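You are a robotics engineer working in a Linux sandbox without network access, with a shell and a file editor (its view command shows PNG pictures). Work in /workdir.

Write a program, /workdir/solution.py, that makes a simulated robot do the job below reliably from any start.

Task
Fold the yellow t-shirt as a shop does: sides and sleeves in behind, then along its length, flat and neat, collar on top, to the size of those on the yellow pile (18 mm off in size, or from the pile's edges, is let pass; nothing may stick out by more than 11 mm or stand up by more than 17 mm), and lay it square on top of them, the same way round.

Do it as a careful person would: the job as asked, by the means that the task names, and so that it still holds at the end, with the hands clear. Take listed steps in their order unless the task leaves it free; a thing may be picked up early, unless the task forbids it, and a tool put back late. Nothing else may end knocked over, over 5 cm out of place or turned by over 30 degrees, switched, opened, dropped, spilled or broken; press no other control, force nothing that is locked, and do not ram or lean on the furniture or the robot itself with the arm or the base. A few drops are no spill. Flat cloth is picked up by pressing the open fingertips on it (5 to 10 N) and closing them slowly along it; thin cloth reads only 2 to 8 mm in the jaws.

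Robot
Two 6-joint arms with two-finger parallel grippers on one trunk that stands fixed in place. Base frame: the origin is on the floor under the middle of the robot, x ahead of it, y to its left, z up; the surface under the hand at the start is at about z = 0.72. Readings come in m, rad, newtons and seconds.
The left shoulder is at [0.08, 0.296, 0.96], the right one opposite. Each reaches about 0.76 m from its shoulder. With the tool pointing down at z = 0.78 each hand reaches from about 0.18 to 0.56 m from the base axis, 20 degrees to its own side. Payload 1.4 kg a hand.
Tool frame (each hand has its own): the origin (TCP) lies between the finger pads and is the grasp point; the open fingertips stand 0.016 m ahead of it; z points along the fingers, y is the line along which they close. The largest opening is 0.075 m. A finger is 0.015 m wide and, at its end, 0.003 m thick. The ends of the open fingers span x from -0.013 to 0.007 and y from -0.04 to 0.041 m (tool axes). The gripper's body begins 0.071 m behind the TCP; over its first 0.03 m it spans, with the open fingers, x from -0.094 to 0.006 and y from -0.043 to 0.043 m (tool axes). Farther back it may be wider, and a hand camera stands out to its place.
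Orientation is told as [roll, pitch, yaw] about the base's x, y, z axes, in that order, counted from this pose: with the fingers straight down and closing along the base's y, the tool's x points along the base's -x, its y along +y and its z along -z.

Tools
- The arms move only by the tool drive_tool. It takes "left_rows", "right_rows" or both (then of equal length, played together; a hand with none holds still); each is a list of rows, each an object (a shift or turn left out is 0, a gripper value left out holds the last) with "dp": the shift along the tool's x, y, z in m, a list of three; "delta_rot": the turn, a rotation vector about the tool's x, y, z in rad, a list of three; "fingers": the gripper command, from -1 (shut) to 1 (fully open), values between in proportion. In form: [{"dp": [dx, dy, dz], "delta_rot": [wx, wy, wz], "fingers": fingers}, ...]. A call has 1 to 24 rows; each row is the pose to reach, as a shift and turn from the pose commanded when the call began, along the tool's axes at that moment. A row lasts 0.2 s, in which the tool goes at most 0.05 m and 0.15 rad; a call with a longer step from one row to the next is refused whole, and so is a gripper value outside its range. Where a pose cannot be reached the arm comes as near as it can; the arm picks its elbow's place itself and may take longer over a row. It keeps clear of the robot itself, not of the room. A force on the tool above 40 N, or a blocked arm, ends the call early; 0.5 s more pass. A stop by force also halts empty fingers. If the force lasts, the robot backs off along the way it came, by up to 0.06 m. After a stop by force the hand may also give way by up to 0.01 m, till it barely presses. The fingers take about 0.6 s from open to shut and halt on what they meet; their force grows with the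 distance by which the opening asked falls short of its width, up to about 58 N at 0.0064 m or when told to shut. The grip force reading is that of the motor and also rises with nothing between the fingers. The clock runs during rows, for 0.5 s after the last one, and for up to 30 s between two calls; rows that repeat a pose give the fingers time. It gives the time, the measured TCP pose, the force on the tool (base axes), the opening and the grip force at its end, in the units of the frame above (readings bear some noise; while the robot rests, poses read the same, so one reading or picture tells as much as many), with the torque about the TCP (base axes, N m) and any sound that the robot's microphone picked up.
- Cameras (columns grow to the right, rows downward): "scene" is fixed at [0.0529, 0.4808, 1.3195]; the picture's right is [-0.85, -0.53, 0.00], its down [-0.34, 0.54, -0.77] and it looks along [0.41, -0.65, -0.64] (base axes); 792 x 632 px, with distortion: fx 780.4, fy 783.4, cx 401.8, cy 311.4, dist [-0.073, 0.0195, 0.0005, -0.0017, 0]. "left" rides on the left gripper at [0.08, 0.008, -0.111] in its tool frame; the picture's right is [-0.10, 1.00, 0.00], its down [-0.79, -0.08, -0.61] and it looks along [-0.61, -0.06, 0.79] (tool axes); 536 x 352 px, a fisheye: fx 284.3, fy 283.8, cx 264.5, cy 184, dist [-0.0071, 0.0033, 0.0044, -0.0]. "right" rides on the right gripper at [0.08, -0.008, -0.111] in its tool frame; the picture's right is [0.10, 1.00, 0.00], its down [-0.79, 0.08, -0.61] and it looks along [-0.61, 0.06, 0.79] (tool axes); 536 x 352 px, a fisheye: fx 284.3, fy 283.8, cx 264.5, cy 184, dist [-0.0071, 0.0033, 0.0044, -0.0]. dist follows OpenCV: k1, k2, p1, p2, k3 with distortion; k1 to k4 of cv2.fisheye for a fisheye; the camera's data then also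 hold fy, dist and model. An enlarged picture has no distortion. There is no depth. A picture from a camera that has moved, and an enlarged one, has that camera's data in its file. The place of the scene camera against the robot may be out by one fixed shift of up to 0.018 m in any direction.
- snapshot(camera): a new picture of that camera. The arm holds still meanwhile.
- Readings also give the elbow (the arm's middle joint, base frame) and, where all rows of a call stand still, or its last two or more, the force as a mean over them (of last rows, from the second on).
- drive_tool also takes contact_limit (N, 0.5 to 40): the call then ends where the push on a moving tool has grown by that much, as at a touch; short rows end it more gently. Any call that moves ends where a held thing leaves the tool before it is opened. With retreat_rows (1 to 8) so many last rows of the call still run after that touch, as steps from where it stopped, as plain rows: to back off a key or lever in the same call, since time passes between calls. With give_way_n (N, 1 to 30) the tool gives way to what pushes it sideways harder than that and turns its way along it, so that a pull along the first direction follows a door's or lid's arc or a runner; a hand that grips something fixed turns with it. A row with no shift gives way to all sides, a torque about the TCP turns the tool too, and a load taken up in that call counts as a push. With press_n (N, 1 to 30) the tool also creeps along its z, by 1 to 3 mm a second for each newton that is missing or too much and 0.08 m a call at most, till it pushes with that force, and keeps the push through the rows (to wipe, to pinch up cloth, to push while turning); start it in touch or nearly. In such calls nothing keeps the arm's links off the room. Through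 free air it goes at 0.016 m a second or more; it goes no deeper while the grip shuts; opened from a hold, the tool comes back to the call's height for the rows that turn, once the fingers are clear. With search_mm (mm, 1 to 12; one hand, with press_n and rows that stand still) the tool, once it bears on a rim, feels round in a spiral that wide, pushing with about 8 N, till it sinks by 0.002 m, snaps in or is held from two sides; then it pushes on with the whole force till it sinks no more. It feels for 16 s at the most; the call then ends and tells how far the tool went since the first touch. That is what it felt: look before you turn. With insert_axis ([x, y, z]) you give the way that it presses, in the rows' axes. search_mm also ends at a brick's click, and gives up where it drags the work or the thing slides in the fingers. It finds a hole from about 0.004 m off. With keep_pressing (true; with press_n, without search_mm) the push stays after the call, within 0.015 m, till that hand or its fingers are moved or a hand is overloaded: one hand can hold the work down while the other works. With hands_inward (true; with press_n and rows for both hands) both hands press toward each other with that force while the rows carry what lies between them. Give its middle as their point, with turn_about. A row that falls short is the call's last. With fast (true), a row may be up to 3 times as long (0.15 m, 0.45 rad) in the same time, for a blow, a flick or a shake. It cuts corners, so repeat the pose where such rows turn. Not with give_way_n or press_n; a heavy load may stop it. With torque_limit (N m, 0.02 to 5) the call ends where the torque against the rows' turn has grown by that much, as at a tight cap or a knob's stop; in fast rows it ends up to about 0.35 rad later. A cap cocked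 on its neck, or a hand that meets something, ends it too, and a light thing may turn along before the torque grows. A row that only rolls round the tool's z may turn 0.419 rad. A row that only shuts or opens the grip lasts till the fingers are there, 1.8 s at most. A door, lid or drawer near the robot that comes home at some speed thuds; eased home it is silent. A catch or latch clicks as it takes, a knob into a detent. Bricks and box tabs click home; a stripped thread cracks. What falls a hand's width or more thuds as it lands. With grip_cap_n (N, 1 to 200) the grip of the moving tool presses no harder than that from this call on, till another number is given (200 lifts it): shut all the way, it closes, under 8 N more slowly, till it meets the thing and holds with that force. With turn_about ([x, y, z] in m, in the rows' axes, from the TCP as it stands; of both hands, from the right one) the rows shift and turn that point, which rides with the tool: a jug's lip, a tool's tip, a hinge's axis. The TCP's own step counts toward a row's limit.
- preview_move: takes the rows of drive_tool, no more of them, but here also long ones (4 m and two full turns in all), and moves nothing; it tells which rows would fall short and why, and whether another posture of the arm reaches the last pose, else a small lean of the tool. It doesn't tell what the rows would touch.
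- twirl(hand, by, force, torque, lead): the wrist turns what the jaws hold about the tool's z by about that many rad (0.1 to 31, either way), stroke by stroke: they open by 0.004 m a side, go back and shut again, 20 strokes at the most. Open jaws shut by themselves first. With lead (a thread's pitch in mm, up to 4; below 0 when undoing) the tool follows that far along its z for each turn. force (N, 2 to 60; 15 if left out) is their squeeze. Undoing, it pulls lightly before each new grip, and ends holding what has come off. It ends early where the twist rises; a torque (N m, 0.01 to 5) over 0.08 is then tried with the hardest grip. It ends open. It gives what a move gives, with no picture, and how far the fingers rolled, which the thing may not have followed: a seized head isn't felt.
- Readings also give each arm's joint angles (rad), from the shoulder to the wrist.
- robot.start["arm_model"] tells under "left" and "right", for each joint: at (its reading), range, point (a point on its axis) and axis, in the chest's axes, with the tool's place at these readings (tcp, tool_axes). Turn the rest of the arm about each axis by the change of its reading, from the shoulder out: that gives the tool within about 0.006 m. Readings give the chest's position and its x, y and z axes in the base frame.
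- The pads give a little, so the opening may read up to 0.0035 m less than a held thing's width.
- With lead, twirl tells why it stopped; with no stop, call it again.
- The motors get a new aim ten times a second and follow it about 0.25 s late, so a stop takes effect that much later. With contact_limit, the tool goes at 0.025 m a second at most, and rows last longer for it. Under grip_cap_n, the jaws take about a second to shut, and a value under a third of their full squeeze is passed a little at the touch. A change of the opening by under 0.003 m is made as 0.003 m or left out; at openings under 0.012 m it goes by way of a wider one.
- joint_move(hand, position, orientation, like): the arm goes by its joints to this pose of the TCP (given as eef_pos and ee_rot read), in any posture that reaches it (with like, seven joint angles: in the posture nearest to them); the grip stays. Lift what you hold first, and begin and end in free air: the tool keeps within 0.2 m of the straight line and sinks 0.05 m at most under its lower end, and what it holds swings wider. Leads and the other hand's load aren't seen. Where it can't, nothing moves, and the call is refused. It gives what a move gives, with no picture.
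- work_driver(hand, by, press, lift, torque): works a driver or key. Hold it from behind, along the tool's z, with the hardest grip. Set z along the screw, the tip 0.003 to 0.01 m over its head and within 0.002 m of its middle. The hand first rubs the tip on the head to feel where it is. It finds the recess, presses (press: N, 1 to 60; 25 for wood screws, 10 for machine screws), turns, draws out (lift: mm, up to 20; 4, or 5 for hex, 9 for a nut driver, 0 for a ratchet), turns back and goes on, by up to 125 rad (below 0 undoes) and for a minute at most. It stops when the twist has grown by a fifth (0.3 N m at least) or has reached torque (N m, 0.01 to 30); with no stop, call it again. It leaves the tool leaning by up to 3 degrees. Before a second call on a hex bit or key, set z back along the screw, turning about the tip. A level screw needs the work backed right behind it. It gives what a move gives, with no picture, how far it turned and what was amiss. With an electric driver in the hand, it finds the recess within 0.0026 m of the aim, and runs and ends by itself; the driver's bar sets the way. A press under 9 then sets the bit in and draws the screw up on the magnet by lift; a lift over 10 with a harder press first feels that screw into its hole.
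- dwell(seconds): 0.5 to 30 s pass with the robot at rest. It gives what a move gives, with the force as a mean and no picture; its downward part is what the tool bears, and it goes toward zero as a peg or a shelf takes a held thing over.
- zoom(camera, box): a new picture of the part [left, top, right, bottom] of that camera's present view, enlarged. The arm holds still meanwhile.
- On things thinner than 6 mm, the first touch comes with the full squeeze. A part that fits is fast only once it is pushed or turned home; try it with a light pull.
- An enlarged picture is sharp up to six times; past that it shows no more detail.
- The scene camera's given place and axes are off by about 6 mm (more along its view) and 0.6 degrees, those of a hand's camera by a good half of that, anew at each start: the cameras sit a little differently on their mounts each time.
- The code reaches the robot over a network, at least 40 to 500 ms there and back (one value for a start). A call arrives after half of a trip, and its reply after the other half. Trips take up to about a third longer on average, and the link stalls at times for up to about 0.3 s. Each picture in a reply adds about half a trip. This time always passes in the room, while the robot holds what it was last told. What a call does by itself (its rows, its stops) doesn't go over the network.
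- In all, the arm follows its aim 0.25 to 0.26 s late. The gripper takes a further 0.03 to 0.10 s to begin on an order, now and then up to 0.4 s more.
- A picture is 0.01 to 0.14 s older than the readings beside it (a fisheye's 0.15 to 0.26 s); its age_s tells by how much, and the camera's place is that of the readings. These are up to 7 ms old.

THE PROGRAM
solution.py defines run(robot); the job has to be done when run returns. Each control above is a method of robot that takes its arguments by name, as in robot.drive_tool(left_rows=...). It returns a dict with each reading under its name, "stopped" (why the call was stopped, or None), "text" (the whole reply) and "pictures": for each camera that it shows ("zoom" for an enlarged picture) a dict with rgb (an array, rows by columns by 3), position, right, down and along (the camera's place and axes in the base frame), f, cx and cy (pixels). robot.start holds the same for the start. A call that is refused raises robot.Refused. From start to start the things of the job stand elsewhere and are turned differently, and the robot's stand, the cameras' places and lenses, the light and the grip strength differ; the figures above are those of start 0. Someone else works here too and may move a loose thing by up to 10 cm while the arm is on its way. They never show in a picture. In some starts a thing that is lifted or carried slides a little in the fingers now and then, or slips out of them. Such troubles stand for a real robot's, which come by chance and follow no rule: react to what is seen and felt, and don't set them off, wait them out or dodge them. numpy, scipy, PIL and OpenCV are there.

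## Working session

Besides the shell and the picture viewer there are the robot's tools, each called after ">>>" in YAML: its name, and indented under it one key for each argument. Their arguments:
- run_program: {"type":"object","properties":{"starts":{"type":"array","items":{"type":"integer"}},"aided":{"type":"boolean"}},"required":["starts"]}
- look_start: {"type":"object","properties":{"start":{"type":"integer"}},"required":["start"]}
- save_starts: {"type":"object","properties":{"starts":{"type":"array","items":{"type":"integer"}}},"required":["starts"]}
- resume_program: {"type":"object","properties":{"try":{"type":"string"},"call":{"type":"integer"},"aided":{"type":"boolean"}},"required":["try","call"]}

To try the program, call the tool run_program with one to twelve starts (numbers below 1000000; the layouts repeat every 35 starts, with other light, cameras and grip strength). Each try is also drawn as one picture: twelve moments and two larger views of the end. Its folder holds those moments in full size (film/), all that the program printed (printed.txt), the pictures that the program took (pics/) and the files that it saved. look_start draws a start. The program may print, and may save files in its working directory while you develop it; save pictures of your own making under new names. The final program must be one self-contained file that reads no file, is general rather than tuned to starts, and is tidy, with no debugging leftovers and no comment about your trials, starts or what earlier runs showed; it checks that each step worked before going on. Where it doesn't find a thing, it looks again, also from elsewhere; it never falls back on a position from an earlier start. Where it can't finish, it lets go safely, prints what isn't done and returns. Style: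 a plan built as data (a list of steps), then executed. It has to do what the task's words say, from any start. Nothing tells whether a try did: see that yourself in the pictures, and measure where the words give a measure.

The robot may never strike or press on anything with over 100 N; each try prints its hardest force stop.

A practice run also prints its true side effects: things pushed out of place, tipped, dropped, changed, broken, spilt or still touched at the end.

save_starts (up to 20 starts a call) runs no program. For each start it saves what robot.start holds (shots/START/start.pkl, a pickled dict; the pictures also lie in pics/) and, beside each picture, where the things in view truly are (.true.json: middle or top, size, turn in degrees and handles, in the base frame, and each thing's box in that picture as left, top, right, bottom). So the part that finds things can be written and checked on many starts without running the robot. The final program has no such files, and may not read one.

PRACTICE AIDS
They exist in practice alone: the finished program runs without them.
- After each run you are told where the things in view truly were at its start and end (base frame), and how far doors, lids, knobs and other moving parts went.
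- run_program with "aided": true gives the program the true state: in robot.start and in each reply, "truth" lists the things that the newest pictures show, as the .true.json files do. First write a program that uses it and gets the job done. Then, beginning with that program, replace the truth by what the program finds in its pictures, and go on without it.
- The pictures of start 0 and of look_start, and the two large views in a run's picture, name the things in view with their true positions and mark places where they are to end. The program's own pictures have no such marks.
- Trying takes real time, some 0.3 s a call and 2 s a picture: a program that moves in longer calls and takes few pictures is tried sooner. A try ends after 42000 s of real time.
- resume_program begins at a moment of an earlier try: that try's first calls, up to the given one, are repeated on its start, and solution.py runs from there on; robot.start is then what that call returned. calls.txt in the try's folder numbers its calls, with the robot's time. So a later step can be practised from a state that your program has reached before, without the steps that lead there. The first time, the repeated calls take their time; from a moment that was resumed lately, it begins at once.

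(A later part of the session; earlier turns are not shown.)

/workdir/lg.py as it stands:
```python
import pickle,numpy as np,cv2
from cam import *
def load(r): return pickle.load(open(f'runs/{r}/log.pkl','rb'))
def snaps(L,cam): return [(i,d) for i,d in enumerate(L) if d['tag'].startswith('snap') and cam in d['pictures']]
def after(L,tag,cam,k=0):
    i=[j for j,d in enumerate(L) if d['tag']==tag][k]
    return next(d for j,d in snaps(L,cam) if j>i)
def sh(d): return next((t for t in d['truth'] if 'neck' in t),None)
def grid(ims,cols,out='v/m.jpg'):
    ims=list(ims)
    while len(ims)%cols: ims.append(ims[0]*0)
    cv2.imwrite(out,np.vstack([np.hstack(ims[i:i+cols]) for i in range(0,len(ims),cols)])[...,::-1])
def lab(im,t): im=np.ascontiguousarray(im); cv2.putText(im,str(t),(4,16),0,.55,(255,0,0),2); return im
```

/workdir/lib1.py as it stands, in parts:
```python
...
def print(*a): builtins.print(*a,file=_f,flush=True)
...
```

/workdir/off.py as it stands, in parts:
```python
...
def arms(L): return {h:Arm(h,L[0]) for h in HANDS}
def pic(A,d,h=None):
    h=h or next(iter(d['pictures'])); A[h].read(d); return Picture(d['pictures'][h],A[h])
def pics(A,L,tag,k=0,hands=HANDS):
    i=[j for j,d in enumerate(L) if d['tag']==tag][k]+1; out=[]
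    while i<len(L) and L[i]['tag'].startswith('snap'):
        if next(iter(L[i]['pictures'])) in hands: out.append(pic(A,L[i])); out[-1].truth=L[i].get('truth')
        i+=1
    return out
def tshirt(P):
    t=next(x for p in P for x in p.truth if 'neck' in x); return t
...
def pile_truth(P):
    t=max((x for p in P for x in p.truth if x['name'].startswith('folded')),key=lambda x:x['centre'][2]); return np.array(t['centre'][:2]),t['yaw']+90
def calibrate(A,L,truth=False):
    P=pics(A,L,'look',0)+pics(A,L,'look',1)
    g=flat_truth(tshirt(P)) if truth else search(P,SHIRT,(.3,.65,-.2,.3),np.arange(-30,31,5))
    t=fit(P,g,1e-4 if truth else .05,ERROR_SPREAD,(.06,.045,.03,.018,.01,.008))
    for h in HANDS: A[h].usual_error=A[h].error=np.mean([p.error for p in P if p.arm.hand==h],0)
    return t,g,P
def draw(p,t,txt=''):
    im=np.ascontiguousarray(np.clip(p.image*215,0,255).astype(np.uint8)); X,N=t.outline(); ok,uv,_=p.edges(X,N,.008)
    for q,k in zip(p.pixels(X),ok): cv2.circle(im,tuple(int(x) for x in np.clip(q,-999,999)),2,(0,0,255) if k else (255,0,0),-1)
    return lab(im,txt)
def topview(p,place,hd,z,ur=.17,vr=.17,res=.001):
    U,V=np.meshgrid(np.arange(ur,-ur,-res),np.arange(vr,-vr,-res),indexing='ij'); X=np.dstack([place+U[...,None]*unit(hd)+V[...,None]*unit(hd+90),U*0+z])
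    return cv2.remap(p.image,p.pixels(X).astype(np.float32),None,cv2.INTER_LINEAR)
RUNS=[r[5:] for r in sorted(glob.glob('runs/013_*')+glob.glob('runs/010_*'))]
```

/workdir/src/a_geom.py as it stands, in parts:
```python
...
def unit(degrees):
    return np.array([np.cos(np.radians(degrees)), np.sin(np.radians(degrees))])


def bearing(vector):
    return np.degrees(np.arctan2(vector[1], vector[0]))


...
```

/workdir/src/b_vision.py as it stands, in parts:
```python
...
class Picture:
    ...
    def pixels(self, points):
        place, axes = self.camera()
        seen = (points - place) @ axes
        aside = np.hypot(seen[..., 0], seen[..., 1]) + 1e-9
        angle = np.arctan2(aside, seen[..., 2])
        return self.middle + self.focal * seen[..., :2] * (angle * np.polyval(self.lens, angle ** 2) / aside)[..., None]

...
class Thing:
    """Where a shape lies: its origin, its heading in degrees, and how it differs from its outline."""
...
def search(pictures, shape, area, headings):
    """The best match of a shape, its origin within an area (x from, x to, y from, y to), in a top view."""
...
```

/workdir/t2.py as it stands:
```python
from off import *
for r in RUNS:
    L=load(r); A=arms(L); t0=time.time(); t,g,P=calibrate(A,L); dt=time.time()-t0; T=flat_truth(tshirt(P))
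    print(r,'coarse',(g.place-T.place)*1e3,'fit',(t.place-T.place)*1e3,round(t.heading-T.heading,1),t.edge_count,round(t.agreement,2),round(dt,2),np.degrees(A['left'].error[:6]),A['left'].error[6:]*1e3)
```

View /workdir/v/m.jpg

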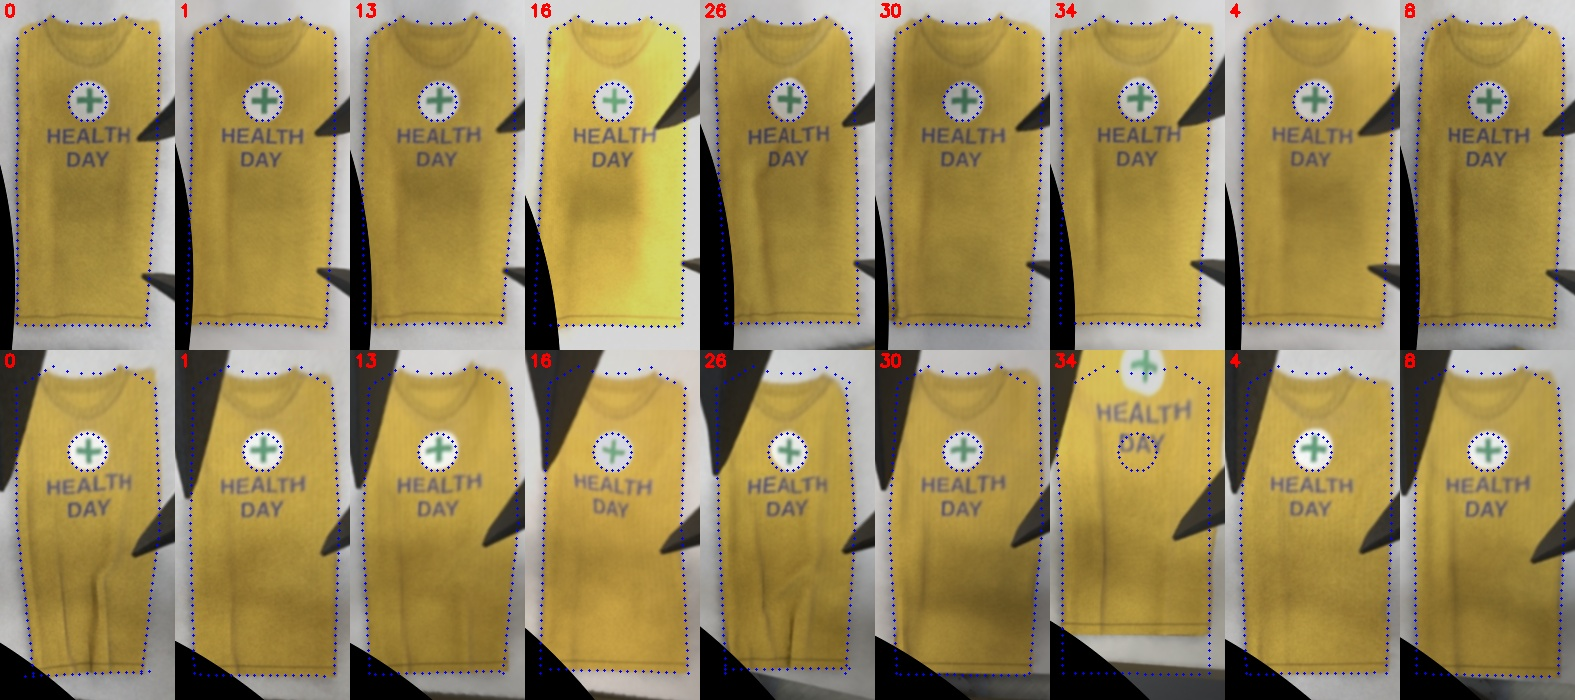

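```bash
cd /workdir; cat > t6.py <<'E'
from off import *
ims=[]
for r in ('013_start34','013_start26'):
    L=load(r); A=arms(L); t,g,P=calibrate(A,L); ims+=[draw(p,t) for p in P[:2]]
    print([(np.degrees(A[h].error[:6]),A[h].error[6:]*1e3) for h in HANDS])
    P=pics(A,L,'strip2'); g=search(P,STRIP,(.35,.55,0,.25),np.arange(-15,21,5)); ims+=[draw(p,g) for p in P]; t=fit(P,g); ims+=[draw(p,t) for p in P]
    print([(np.degrees(p.error[:6]),p.error[6:]*1e3) for p in P], [p.arm.joints for p in P])
grid(ims,3)
E
python3 t6.py; python3 t2.py | cut -c1-170
```

```text
[(array([-0.3, -0.4, -0.5, -2.9, -0.2, -0.5]), array([-0.2,  1.3,  3.3])), (array([-0.3, -0.2, -0.3, -1.9,  1.4, -0.2]), array([-0. , -1.3,  1.5]))]
[(array([-0.4, -0.3, -0.2, -1.6,  4. , -0.7]), array([ 0.6,  3.8, -4.4])), (array([-0.3, -0.2, -0.3, -0.4,  1.3, -0.5]), array([-0.7, -3.8,  4.5]))] [array([0.4, 0.1, 1.7, 1.3, 1.6, 0. ]), array([0.6, 0.2, 1.6, 1.3, 1.6, 0.3])]
[(array([-0.5,  0.1,  0.2,  3.4, -1.9, -0.1]), array([0.5, 1.5, 2.1])), (array([-0.3,  0.1,  0.2,  3.1,  1.1, -1.2]), array([-0.3, -1.5,  1.7]))]
[(array([-0.5, -0.1, -0.2, -0.3, -2.7, -0.3]), array([1.4, 1.2, 9.4])), (array([-0.2,  0.1,  0.2,  3.7,  1.5, -1.8]), array([-1.2, -1.2,  0.1]))] [array([0.4, 0.1, 1.7, 1.3, 1.6, 0. ]), array([0.6, 0.2, 1.6, 1.3, 1.6, 0.3])]
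010_start0 coarse [ 3.2 -8.6] fit [-4.   2.5] 0.0 319 1.0 0.15 [-0.6  0.   0.1  1.1 -0.   2.2] [0.3 1.1 0.3]
010_start1 coarse [-12.1  -4.8] fit [ 2.7 -0.5] 0.4 336 1.0 0.15 [-0.9 -0.1 -0.1  0.4 -1.   0.6] [0.6 2.5 1.7]
010_start13 coarse [-5.1 -4.2] fit [7.8 2.8] 0.6 287 1.0 0.15 [-0.6 -0.1 -0.1  1.2  1.4  1. ] [0.4 1.4 3.1]
010_start16 coarse [ -4.  -13.2] fit [-3.3 11.5] 2.9 296 1.0 0.16 [ 0.3 -0.1 -0.1  2.5  2.4 -3.4] [0.1 0.3 5.7]
010_start19 coarse [-16.8   5.4] fit [ 0.3 -4.9] -0.2 294 1.0 0.15 [-0.9 -0.3 -0.3  0.  -1.6  0.1] [0.8 2.7 5.7]
010_start26 coarse [39.   2.2] fit [-17.8  -0.9] 0.0 327 1.0 0.15 [-0.5  0.1  0.2  3.4 -1.9 -0.1] [0.5 1.5 2.1]
010_start3 coarse [-10.  27.] fit [-0.8 -7.2] -1.2 308 1.0 0.16 [ 0.3 -0.5 -0.5 -2.3  0.3 -2.3] [-1.   0.5  4.5]
010_start30 coarse [-14.5  -9.4] fit [8.6 0.7] -0.3 312 1.0 0.13 [-0.4 -0.2 -0.3 -0.7  1.7 -0.9] [0.4 1.4 3.7]
010_start34 coarse [-39.3   9.2] fit [4.1 0.4] -0.5 303 1.0 0.15 [-0.3 -0.4 -0.5 -2.9 -0.2 -0.5] [-0.2  1.3  3.4]Traceback (most recent call last):
  File "/workdir/t2.py", line 3, in <module>
    L=load(r); A=arms(L); t0=time.time(); t,g,P=calibrate(A,L); dt=time.time()-t0; T=flat_truth(tshirt(P))
                                                ~~~~~~~~~^^^^^
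  File "/workdir/off.py", line 22, in calibrate
    P=pics(A,L,'look',0)+pics(A,L,'look',1)
      ~~~~^^^^^^^^^^^^^^
  File "/workdir/off.py", line 10, in pics
    i=[j for j,d in enumerate(L) if d['tag']==tag][k]+1; out=[]
      ~~~~~~~~~~~~~~~~~~~~~~~~~~~~~~~~~~~~~~~~~~~~^^^
IndexError: list index out of range
```

View /workdir/v/m.jpg

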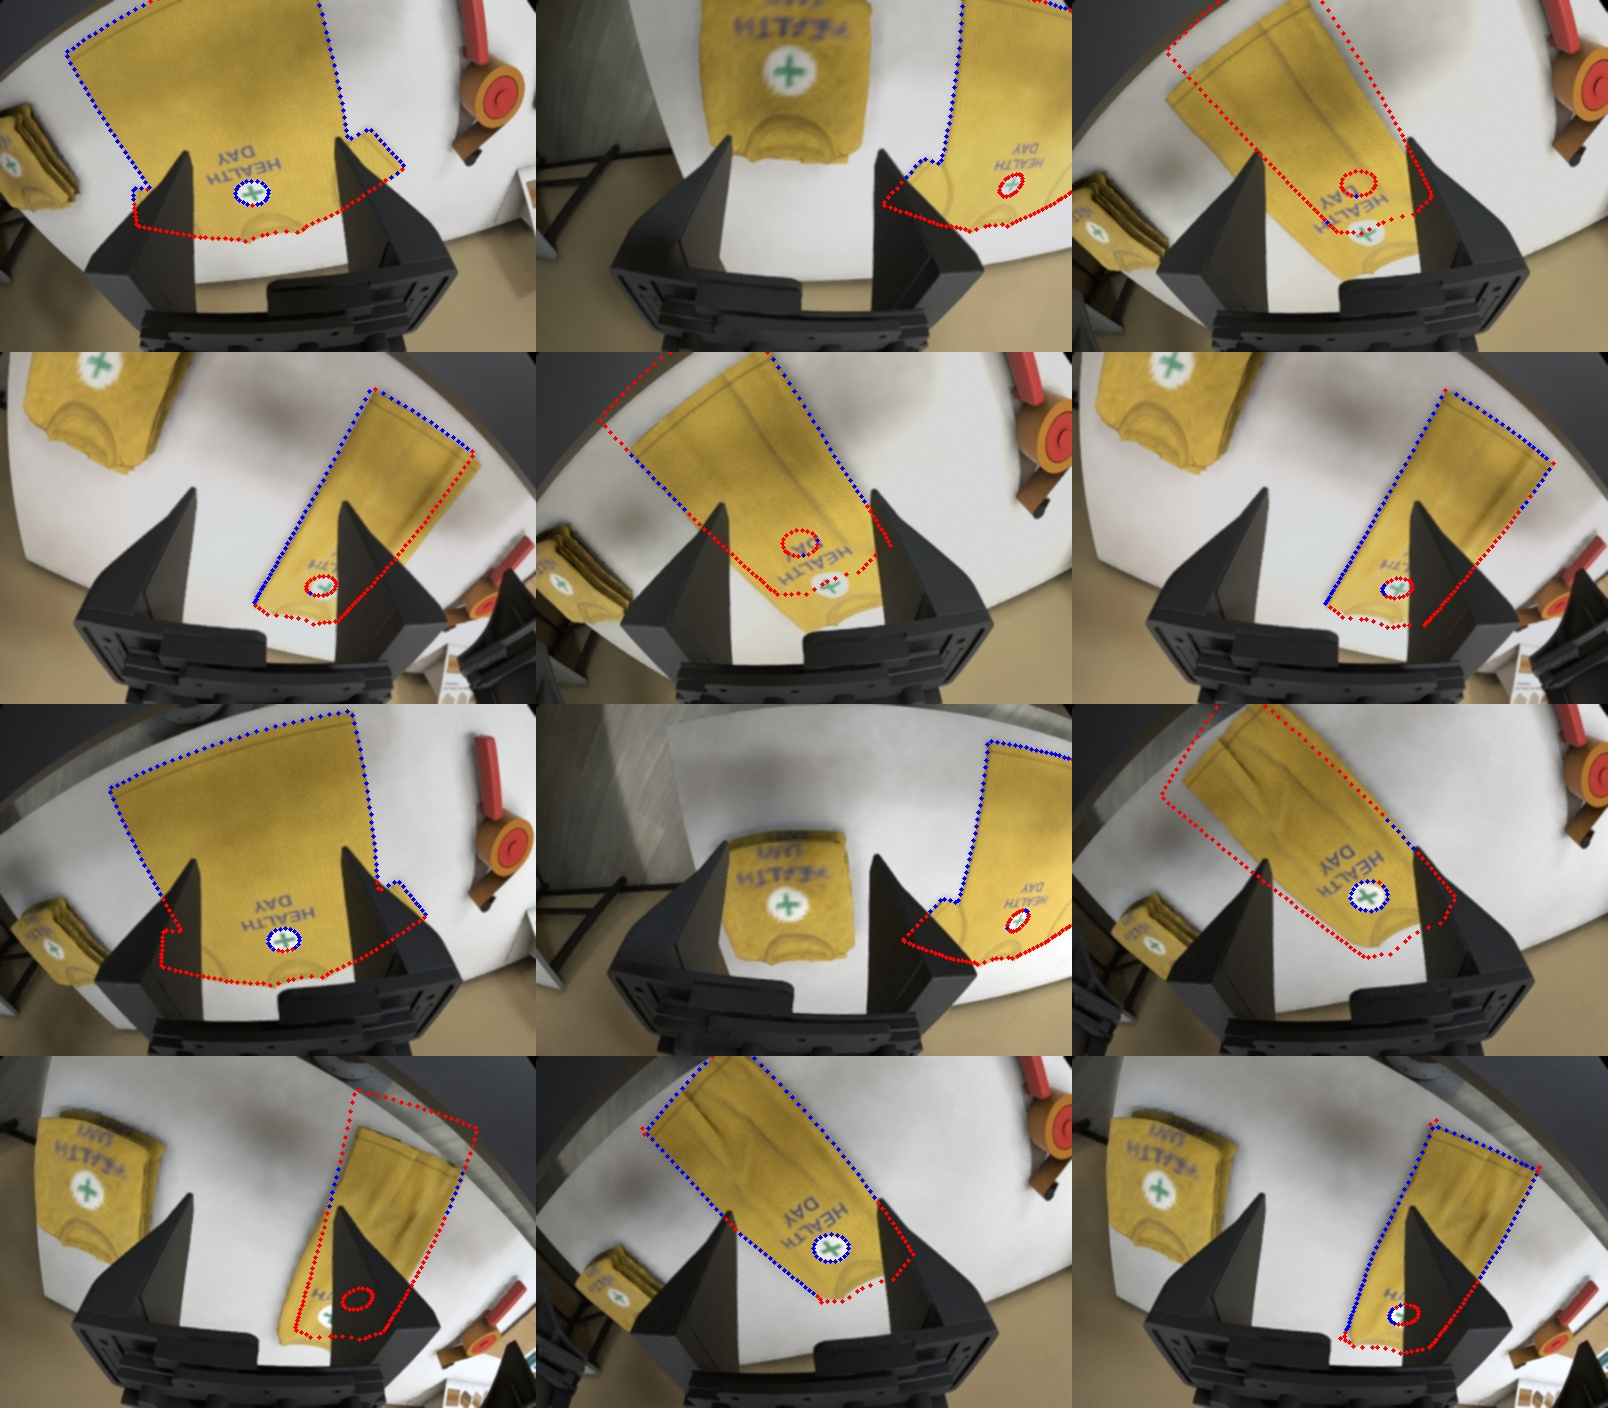

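```bash
cd /workdir; cat > t7.py <<'E'
from off import *
def strip_truth(T):
    nk=np.array(T['neck'][:2]); c=np.array(T['corners'])[:,:2]; d=np.linalg.norm(c-nk,axis=1); hem=c[np.argsort(d)[2:]].mean(0); h=bearing(nk-hem)
    return Thing(STRIP,nk-unit(h)*.237,h)
def solo(p,shape,T):
    """error of one picture, the thing being where the truth says"""
    g=search([p],shape,(T.place[0]-.12,T.place[0]+.12,T.place[1]-.12,T.place[1]+.12),T.heading+np.arange(-12,13,4)); keep=p.arm.usual_error
    t=fit([p],g,.05,ERROR_SPREAD)
    for k in np.linspace(0,1,8)[1:]:
        p.arm.usual_error=p.error.copy(); p.arm.usual_error[[0,1,2,6,7,8]]*=.3
        u=fit([p],Thing(shape,t.place+(T.place-t.place)*k,t.heading+(T.heading-t.heading)*k),1e-4,ERROR_SPREAD,(.03,.015,.01))
    p.arm.usual_error=keep; return np.degrees(p.error[3:6]),u.edge_count,u.agreement
import sys
for r in [r for r in RUNS if r.startswith('013')]:
    L=load(r); A=arms(L)
    if not any(d['tag']=='drag' for d in L): continue
    for h in HANDS:
        row=[]
        for tag,k,shape in (('look',0,SHIRT),('look',1,SHIRT),('look',2,SHIRT),('a',0,SHIRT),('b',0,SHIRT),('strip',0,STRIP),('strip2',0,STRIP),('a3',0,STRIP),('b3',0,STRIP),('carry',0,PILE)):
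            P=pics(A,L,tag,k); p=[q for q in P if q.arm.hand==h][0]
            T=Thing(PILE,*pile_truth(P)) if shape is PILE else (flat_truth if shape is SHIRT else strip_truth)(tshirt(P+pics(A,L,'strip2') if shape is STRIP else P))
            e,n,a=solo(p,shape,T); row.append('%4.1f %4.1f %4.1f%s'%(*e,' ' if a>.9 and n>25 else '?'))
        print(r[9:].ljust(2),h[0],'|'.join(row))
E
python3 t7.py; python3 - <<'E'
import pickle
L=pickle.load(open('/workdir/runs/013_start34/log.pkl','rb'))
for i,d in enumerate(L):
    if d['tag']=='strip2':
        for e in L[i-1:i+3]: print(e['tag'],e['clock'],e['left_eef_pos'],e['left_ee_rot'],{k:(v['position'],v.get('age_s')) for k,v in e.get('pictures',{}).items()})
        print(d['text'][:600])
E
```

```text
0  l  1.0 -0.2  2.1 | 0.8 -0.2  2.2 | 0.1 -0.6  2.1 | 1.1  0.4  3.1 | 1.0  0.1  3.1 |-0.5 -0.3  0.9 | 1.8  1.7  2.7 | 0.8  1.0  4.5 | 2.0  2.1  4.0?| 0.2  1.0  1.6 
0  r  0.6  1.1  1.7 | 0.6  0.9  0.9 | 0.9  1.6  2.1 | 0.9  1.6  1.9 |-0.4 -0.9  1.0?| 0.4  0.8  1.8 | 1.5  1.3  1.2 | 1.9  4.5  2.1?| 2.3  3.6  2.1?| 0.5  1.2  1.0?
1  l  0.7 -1.0  0.0 | 0.7 -1.0  0.1 | 0.1 -0.9  0.1 | 0.4  0.1  1.5 | 0.5 -0.3  1.3 |-0.4 -1.0 -1.5 | 0.7  1.0  2.2 | 0.1  0.7  2.0 | 1.4  1.7  2.7?|-0.1 -0.8 -0.5 
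1  r -0.9 -0.4  0.5 |-0.6 -0.1  0.9 |-0.6  0.0  1.3 |-1.0  0.6  1.6 |-0.2  0.2  1.7?|-0.5 -1.1  1.9 |-0.7  0.4  0.2 | 0.9  3.2  0.9 | 2.4  3.3  1.1?|-0.2 -0.2 -0.1?
13 l  2.0  1.1  0.7 | 1.9  1.0 -0.0 | 2.7  1.1  0.1 | 2.1  0.3 -0.3 | 1.9  0.1 -0.4 | 1.4  1.0 -0.8 | 2.4  3.1  0.8 | 1.2  4.2  2.8 | 3.3  5.9  2.4?| 0.8  1.1 -1.4 
13 r -0.8  1.1  0.7 |-0.7  1.1  1.3 |-0.9  0.6  0.6 |-0.7  1.5  1.2?|-0.2 -1.3 -0.1?|-0.4  0.1  1.9 |-0.2  1.9  0.5 |-0.6  3.1  1.3 |-0.0  4.5  1.3?|-1.3  0.5  0.3?
16 l  1.9  2.0 -6.6 | 2.1  2.3 -6.2 | 1.9  2.2 -6.5 | 3.6  3.0 -5.4 | 2.6  2.7 -5.5 | 0.8  1.7 -7.2 | 0.5  2.3 -6.7 | 1.9  2.6 -5.2 | 1.5  1.7 -3.2?| 0.9  2.8 -7.0 
16 r -2.3 -0.8 -0.9 |-2.1 -0.4  0.8 | 4.1 -1.8 -0.2?|-1.2 -1.3  1.0?|-0.2 -3.0  0.1?|-2.5 -2.0  0.4 |-0.7  0.2  0.5?|-0.8  0.8  0.4 | 0.3  2.0 -0.0?|-2.1 -0.4 -0.6 
26 l  2.6 -2.0 -1.2 | 2.6 -2.0 -1.1 | 0.3 -4.4 -4.1?| 2.2 -1.0  0.5 |-0.1 -0.5  0.7 | 0.8 -1.1  0.9?|-1.4 -0.4  1.1 | 2.9 -1.1  0.4 | 5.2  1.9  0.9?| 2.1 -0.4 -1.7 
26 r  1.9  1.2  0.0 | 1.8  1.2 -1.9 |-8.6  0.3  1.2?| 3.3  0.2  0.0?|-0.3  3.1  2.0?| 2.3  2.0 -1.8 | 3.2  2.6 -0.5 | 3.9  3.9  1.0 | 4.0  3.7  0.8?| 1.9  0.7  0.0?
30 l  0.2  1.6 -0.2 | 0.1  1.6 -0.3 |-0.4  1.9 -0.7 |-0.2  1.6  0.2 |-0.8  1.5 -0.5 |-0.7  1.5 -1.6 |-1.8  2.8 -0.0 |-1.8  4.0  1.2 | 0.6  6.8 -1.3?|-0.8  1.6 -1.1 
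30 r  0.6 -0.5 -2.7 | 0.6 -0.4 -2.6 | 0.8 -1.0 -2.4 |-0.4  0.6 -1.1 | 0.1  1.4 -0.4?| 0.3 -1.3 -1.9 | 0.3  0.6 -3.3 | 1.5  2.5 -3.5 | 0.2  0.4 -2.0?| 0.3 -0.2 -4.4?
34 l -2.9 -0.2  0.1 |-3.0 -0.3  0.5 |-4.4 -1.2 -1.3 |-5.5 -0.2  0.2 |-4.3 -0.6 -0.2 |-3.4  0.2 -1.7?| 4.2  1.2  0.3 |-2.2  0.5 -0.9 |-0.9  2.2 -1.1?|-3.2  0.7 -0.3?
34 r -1.8  1.5 -0.9 |-1.9  1.1 -1.0 |-1.4  2.4  1.1 |-2.3  2.3  1.2 |-2.4  0.8  0.5?|-1.0  0.2 -0.1 |-1.4  2.4 -1.7 |-1.1  3.4  0.3 |-2.8 -1.0  0.1?|-1.3  0.3 -0.7?
4  l  0.6  1.6  1.6 | 0.4  1.6  1.5 | 0.0  1.3  1.2 | 0.3  2.1  2.5 | 0.2  1.9  2.5 |-0.2  1.2  0.8 | 0.5  1.9  2.3 | 0.6  3.2  2.3 | 1.9  4.4  2.0?|-0.1  1.7  1.5 
4  r  1.4 -1.5 -1.8 | 1.6 -1.1 -2.2 | 1.8 -0.2 -1.0 | 1.5  0.9 -0.6 | 1.5  0.9 -0.7 | 1.2 -1.3 -1.7 | 2.0  0.7 -1.4 | 2.9  1.1  0.9?| 3.2 -0.0  0.1?| 1.4 -1.0 -2.2?
8  l -0.5  3.0 -1.5 |-0.4  3.2 -1.1 |-1.1  2.1 -2.5 |-0.1  3.0 -0.6 | 1.6  2.1 -0.3 |-1.3  2.3 -2.9 |-0.7  3.6 -1.1 | 0.5  5.4 -0.8 | 0.8  5.4 -0.4?|-1.5  3.1 -1.8?
8  r -0.3  0.5  0.1 |-0.2  0.8  0.5 |-0.4  1.6  1.9 |-0.5  2.3  2.0 |-0.9 -0.6  0.5?| 0.0 -0.4  1.0 | 0.1  2.3 -0.6 | 1.4  4.5  1.0 | 2.6  4.7  0.8?|-0.4  0.2 -0.1 
up 60.8 [0.549, 0.2106, 0.7774] [0.0, -0.007, -0.786] {}
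strip2 63.1 [0.3016, 0.1987, 0.9781] [0.007, -0.036, -0.353] {}
snap  63.1 [0.3016, 0.1987, 0.9781] [0.007, -0.036, -0.353] {'left': (array([0.2247, 0.2339, 1.0856]), 0.215)}
snap  63.1 [0.3016, 0.1987, 0.9781] [0.007, -0.036, -0.353] {'right': (array([ 0.2063, -0.1528,  1.088 ]), 0.204)}
clock: 63.1
left_eef_pos: [0.3016, 0.1987, 0.9781]
left_ee_rot: [0.007, -0.036, -0.353]
left_force: [-2.4, 1.5, -2.2]
left_torque: [-0.04, -0.02, -0.03]
left_opening: 0.0752
left_grip_force: 0.0
left_joint angles: [0.396, 0.094, 0.0, 1.728, 1.283, 1.58, 0.044]
left_elbow: [0.102, 0.283, 1.2232]
right_eef_pos: [0.2793, -0.1183, 0.978]
right_ee_rot: [0.0, 0.003, 0.342]
right_force: [0.5, 0.9, -0.3]
right_torque: [0.0, -0.01, -0.04]
right_opening: 0.0744
right_grip_force: 0.2
right_joint angles: [0.644, 0.209, 0.0, 1.602, 1.333, 1.569, 0.304]
right_elbow: [0.1199, -0.2551, 1.218]
left joints allo
```

```bash
cd /workdir; cat > t8.py <<'E'
from off import *
import sys
def loc(P,o,h): P=np.array(P); return np.c_[(P[:,:2]-o)@unit(h),(P[:,:2]-o)@unit(h+90),P[:,2]]
def f(X,z): return ' '.join('(%4d %4d %3d)'%(x[0]*1e3,x[1]*1e3,(x[2]-z)*1e3) for x in X)
for r in [r for r in RUNS if r.startswith('013')]:
    T={}
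    for l in open(f'runs/{r}/log.txt'):
        k=l.split(' ')[0]
        if k in('STRIP','STRIP2','FOLDED'): T[k]=eval(l[len(k):])
        if l.startswith("{'e'"): V=eval(l)
        if k=='PILE' and 'FOLDED' not in T: pl=eval(l[4:])[-1]
    if 'FOLDED' not in T: continue
    print(r[9:],{k:V[k] for k in('sp','op','ln','h')})
    for k in('STRIP','STRIP2'):
        t=T[k]; nk=np.array(t['neck'][:2]); c=np.array(t['corners'])[:,:2]; hem=c[np.argsort(np.linalg.norm(c-nk,axis=1))[2:]].mean(0); h=bearing(nk-hem)
        print('   ',k.ljust(6),f(loc(t['own_corners'],nk-unit(h)*.237,h),.72),t['top_z'])
    t=T['FOLDED']; print('    FOLDED',f(loc(t['own_corners']+[t['neck']],np.array(pl[0][:2]),pl[1]),.782),t['top_z'])
E
python3 t8.py; cat > t9.py <<'E'
from off import *
ims=[]
for r in ('013_start0','013_start4','013_start34'):
    L=load(r)
    for tag,cam in (('lift3','scene'),('carry','scene'),('lay4','scene')):
        ims.append(cv2.resize(lab(after(L,tag,cam)['pictures'][cam]['rgb'].copy(),r+tag),(528,421)))
grid(ims,3)
E
python3 t9.py
```

```text
0 {'sp': 0.15, 'op': 0.04, 'ln': 15, 'h': 0.014}
    STRIP  (-238   50   2) (-233  -30   1) ( 125   28   1) ( 146  -32   5) 0.747
    STRIP2 (-231   29   2) (-220  -10   2) ( 120   25   1) ( 144  -32   5) 0.75
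    FOLDED ( 114  104  13) (  82  -88   7) (  76 -107 -18) (  56   35   5) ( 109    3   6) 0.812
1 {'sp': 0.15, 'op': 0.06, 'ln': 15, 'h': 0.014}
    STRIP  (-242   60   2) (-240  -59   1) ( 127   30   1) ( 140  -30  11) 0.739
    STRIP2 (-236   54   2) (-238  -54   1) ( 126   34   1) ( 139  -29  11) 0.741
    FOLDED (  96  108   7) (  87  -46  11) (  25  -65  11) (  37   29   6) (  93    0   8) 0.817
13 {'sp': 0.18, 'op': 0.06, 'ln': 15, 'h': 0.022}
    STRIP  (-239   63   2) (-232  -51   2) ( 122   17   1) ( 135  -22  11) 0.748
    STRIP2 (-237   53   2) (-228  -49   2) ( 122   15   1) ( 134  -24  11) 0.746
    FOLDED (  94  114  14) (  83  -81  10) (  37  -44   8) (  40   63   5) (  92    6   9) 0.814
16 {'sp': 0.18, 'op': 0.04, 'ln': 15, 'h': 0.022}
    STRIP  (-246   78   2) (-236  -56   1) ( 132   29   1) ( 128  -48   6) 0.742
    STRIP2 (-234   67   2) (-231  -55   1) ( 137   41   1) ( 125  -38   5) 0.74
    FOLDED ( 121   78   9) (  96  -97   8) (  41  -49   7) (  59   34   6) ( 104  -13   7) 0.815
26 {'sp': 0.15, 'op': 0.06, 'ln': 30, 'h': 0.022}
    STRIP  (-224   45   2) (-238  -49   1) ( 105   33   1) ( 153  -19   7) 0.745
    STRIP2 (-224   33   2) (-233  -40   2) (  99   35   1) ( 149  -22   6) 0.743
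    FOLDED ( 125  105  -3) (  90 -121 -15) (  43    2   5) (  69   47   5) ( 110   -1   8) 0.823
30 {'sp': 0.18, 'op': 0.04, 'ln': 30, 'h': 0.022}
    STRIP  (-235   88   2) (-232  -52   2) ( 133   12   1) ( 142  -33   6) 0.749
    STRIP2 (-233   86   1) (-230  -47   2) ( 132   15   1) ( 140  -31   6) 0.751
    FOLDED (  96  116   3) (  89  -82  20) (  42  -69  16) (  22   20  13) ( 101    9  11) 0.819
34 {'sp': 0.18, 'op': 0.06, 'ln': 30, 'h': 0.022}
    STRIP  (-238   68   2) (-234  -43   1) ( 144   25   1) ( 141   -9   5) 0.742
    STRIP2 (-230   65   2) (-234  -41   2) ( 145   31   1) ( 141   -4   5) 0.741
    FOLDED (  81  105  12) (  89 -115 -11) (  45  -29  14) (  41   56  12) (  89   -7   2) 0.812
4 {'sp': 0.18, 'op': 0.06, 'ln': 30, 'h': 0.014}
    STRIP  (-234   45   2) (-238  -57   1) ( 136    7   2) ( 147  -32   8) 0.742
    STRIP2 (-228   44   2) (-230  -55   1) ( 135   11   1) ( 145  -30   7) 0.742
    FOLDED (  84   68   7) ( 100  -93  15) (  43  -33   6) (  38    5   5) (  95    7   6) 0.81
8 {'sp': 0.15, 'op': 0.04, 'ln': 30, 'h': 0.014}
    STRIP  (-241   61   2) (-237  -57   1) ( 136   21   1) ( 137  -36   6) 0.747
    STRIP2 (-238   56   1) (-237  -56   1) ( 131   28   1) ( 135  -36   5) 0.745
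    FOLDED ( 110  129 -10) ( 107 -106   4) (  44  -35   5) (  77   67   7) ( 106  -16   6) 0.811
```

View /workdir/v/m.jpg

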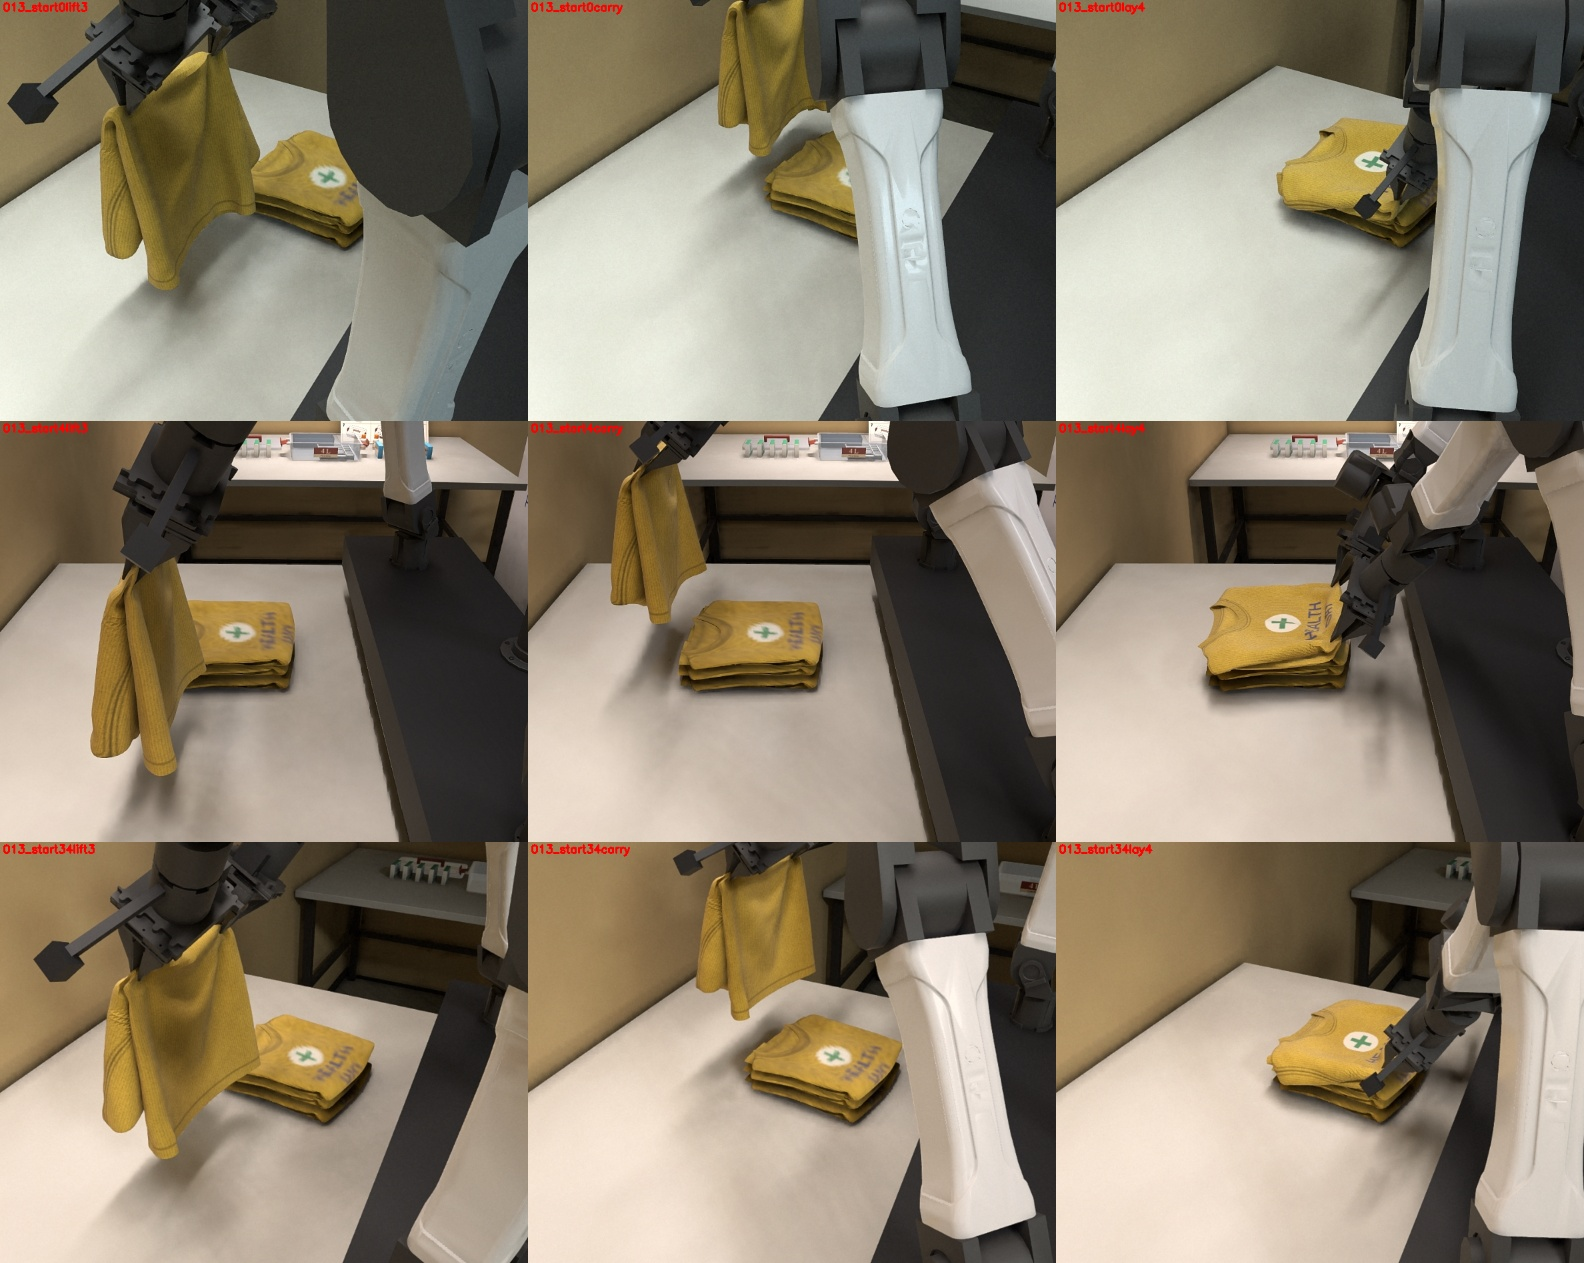

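```bash
cd /workdir; cat > t10.py <<'E'
from off import *
ims=[];side=[]
for r in [r for r in RUNS if r.startswith('013')]:
    L=load(r); A=arms(L)
    if not any(d['tag']=='drag' for d in L): continue
    calibrate(A,L,True); c,h=pile_truth(pics(A,L,'carry'))
    n=[j for j,d in enumerate(L) if d['tag']=='a3'][0]; p0=pic(A,L[n-1]); fit([p0],Thing(PILE,c,h),1e-4,PLAY*2)
    P=pics(A,L,'end',1); p=P[1]; p.error=p0.error; t=tshirt(P)
    v=topview(p,c,h,.79,.17,.17,.001); im=np.ascontiguousarray(np.clip(v*215,0,255).astype(np.uint8)); cv2.rectangle(im,(170-107,170-122),(170+107,170+122),(0,0,255),1)
    for k,col in (('corners',(255,0,0)),('own_corners',(0,150,0))):
        for x in t[k]: d=np.array(x[:2])-c; cv2.circle(im,(int(170-d@unit(h+90)*1e3),int(170-d@unit(h)*1e3)),3,col,-1)
    ims.append(lab(im,f"{r[9:]} {t['lies_open']} {t['top_z']} strip {tshirt(pics(A,L,'strip'))['lies_open']}"))
    q=P[0]; u=q.pixels(np.r_[c,.77]); x0=int(np.clip(u[0]-85,0,536-170)); y0=int(np.clip(u[1]-85,0,352-170)); side.append(cv2.resize(np.clip(q.image[y0:y0+170,x0:x0+170]*215,0,255).astype(np.uint8),(340,340),interpolation=cv2.INTER_CUBIC))
grid(ims+[ims[0]*0]+side[:5],5)
E
python3 t10.py
```

```text
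(no output)
```

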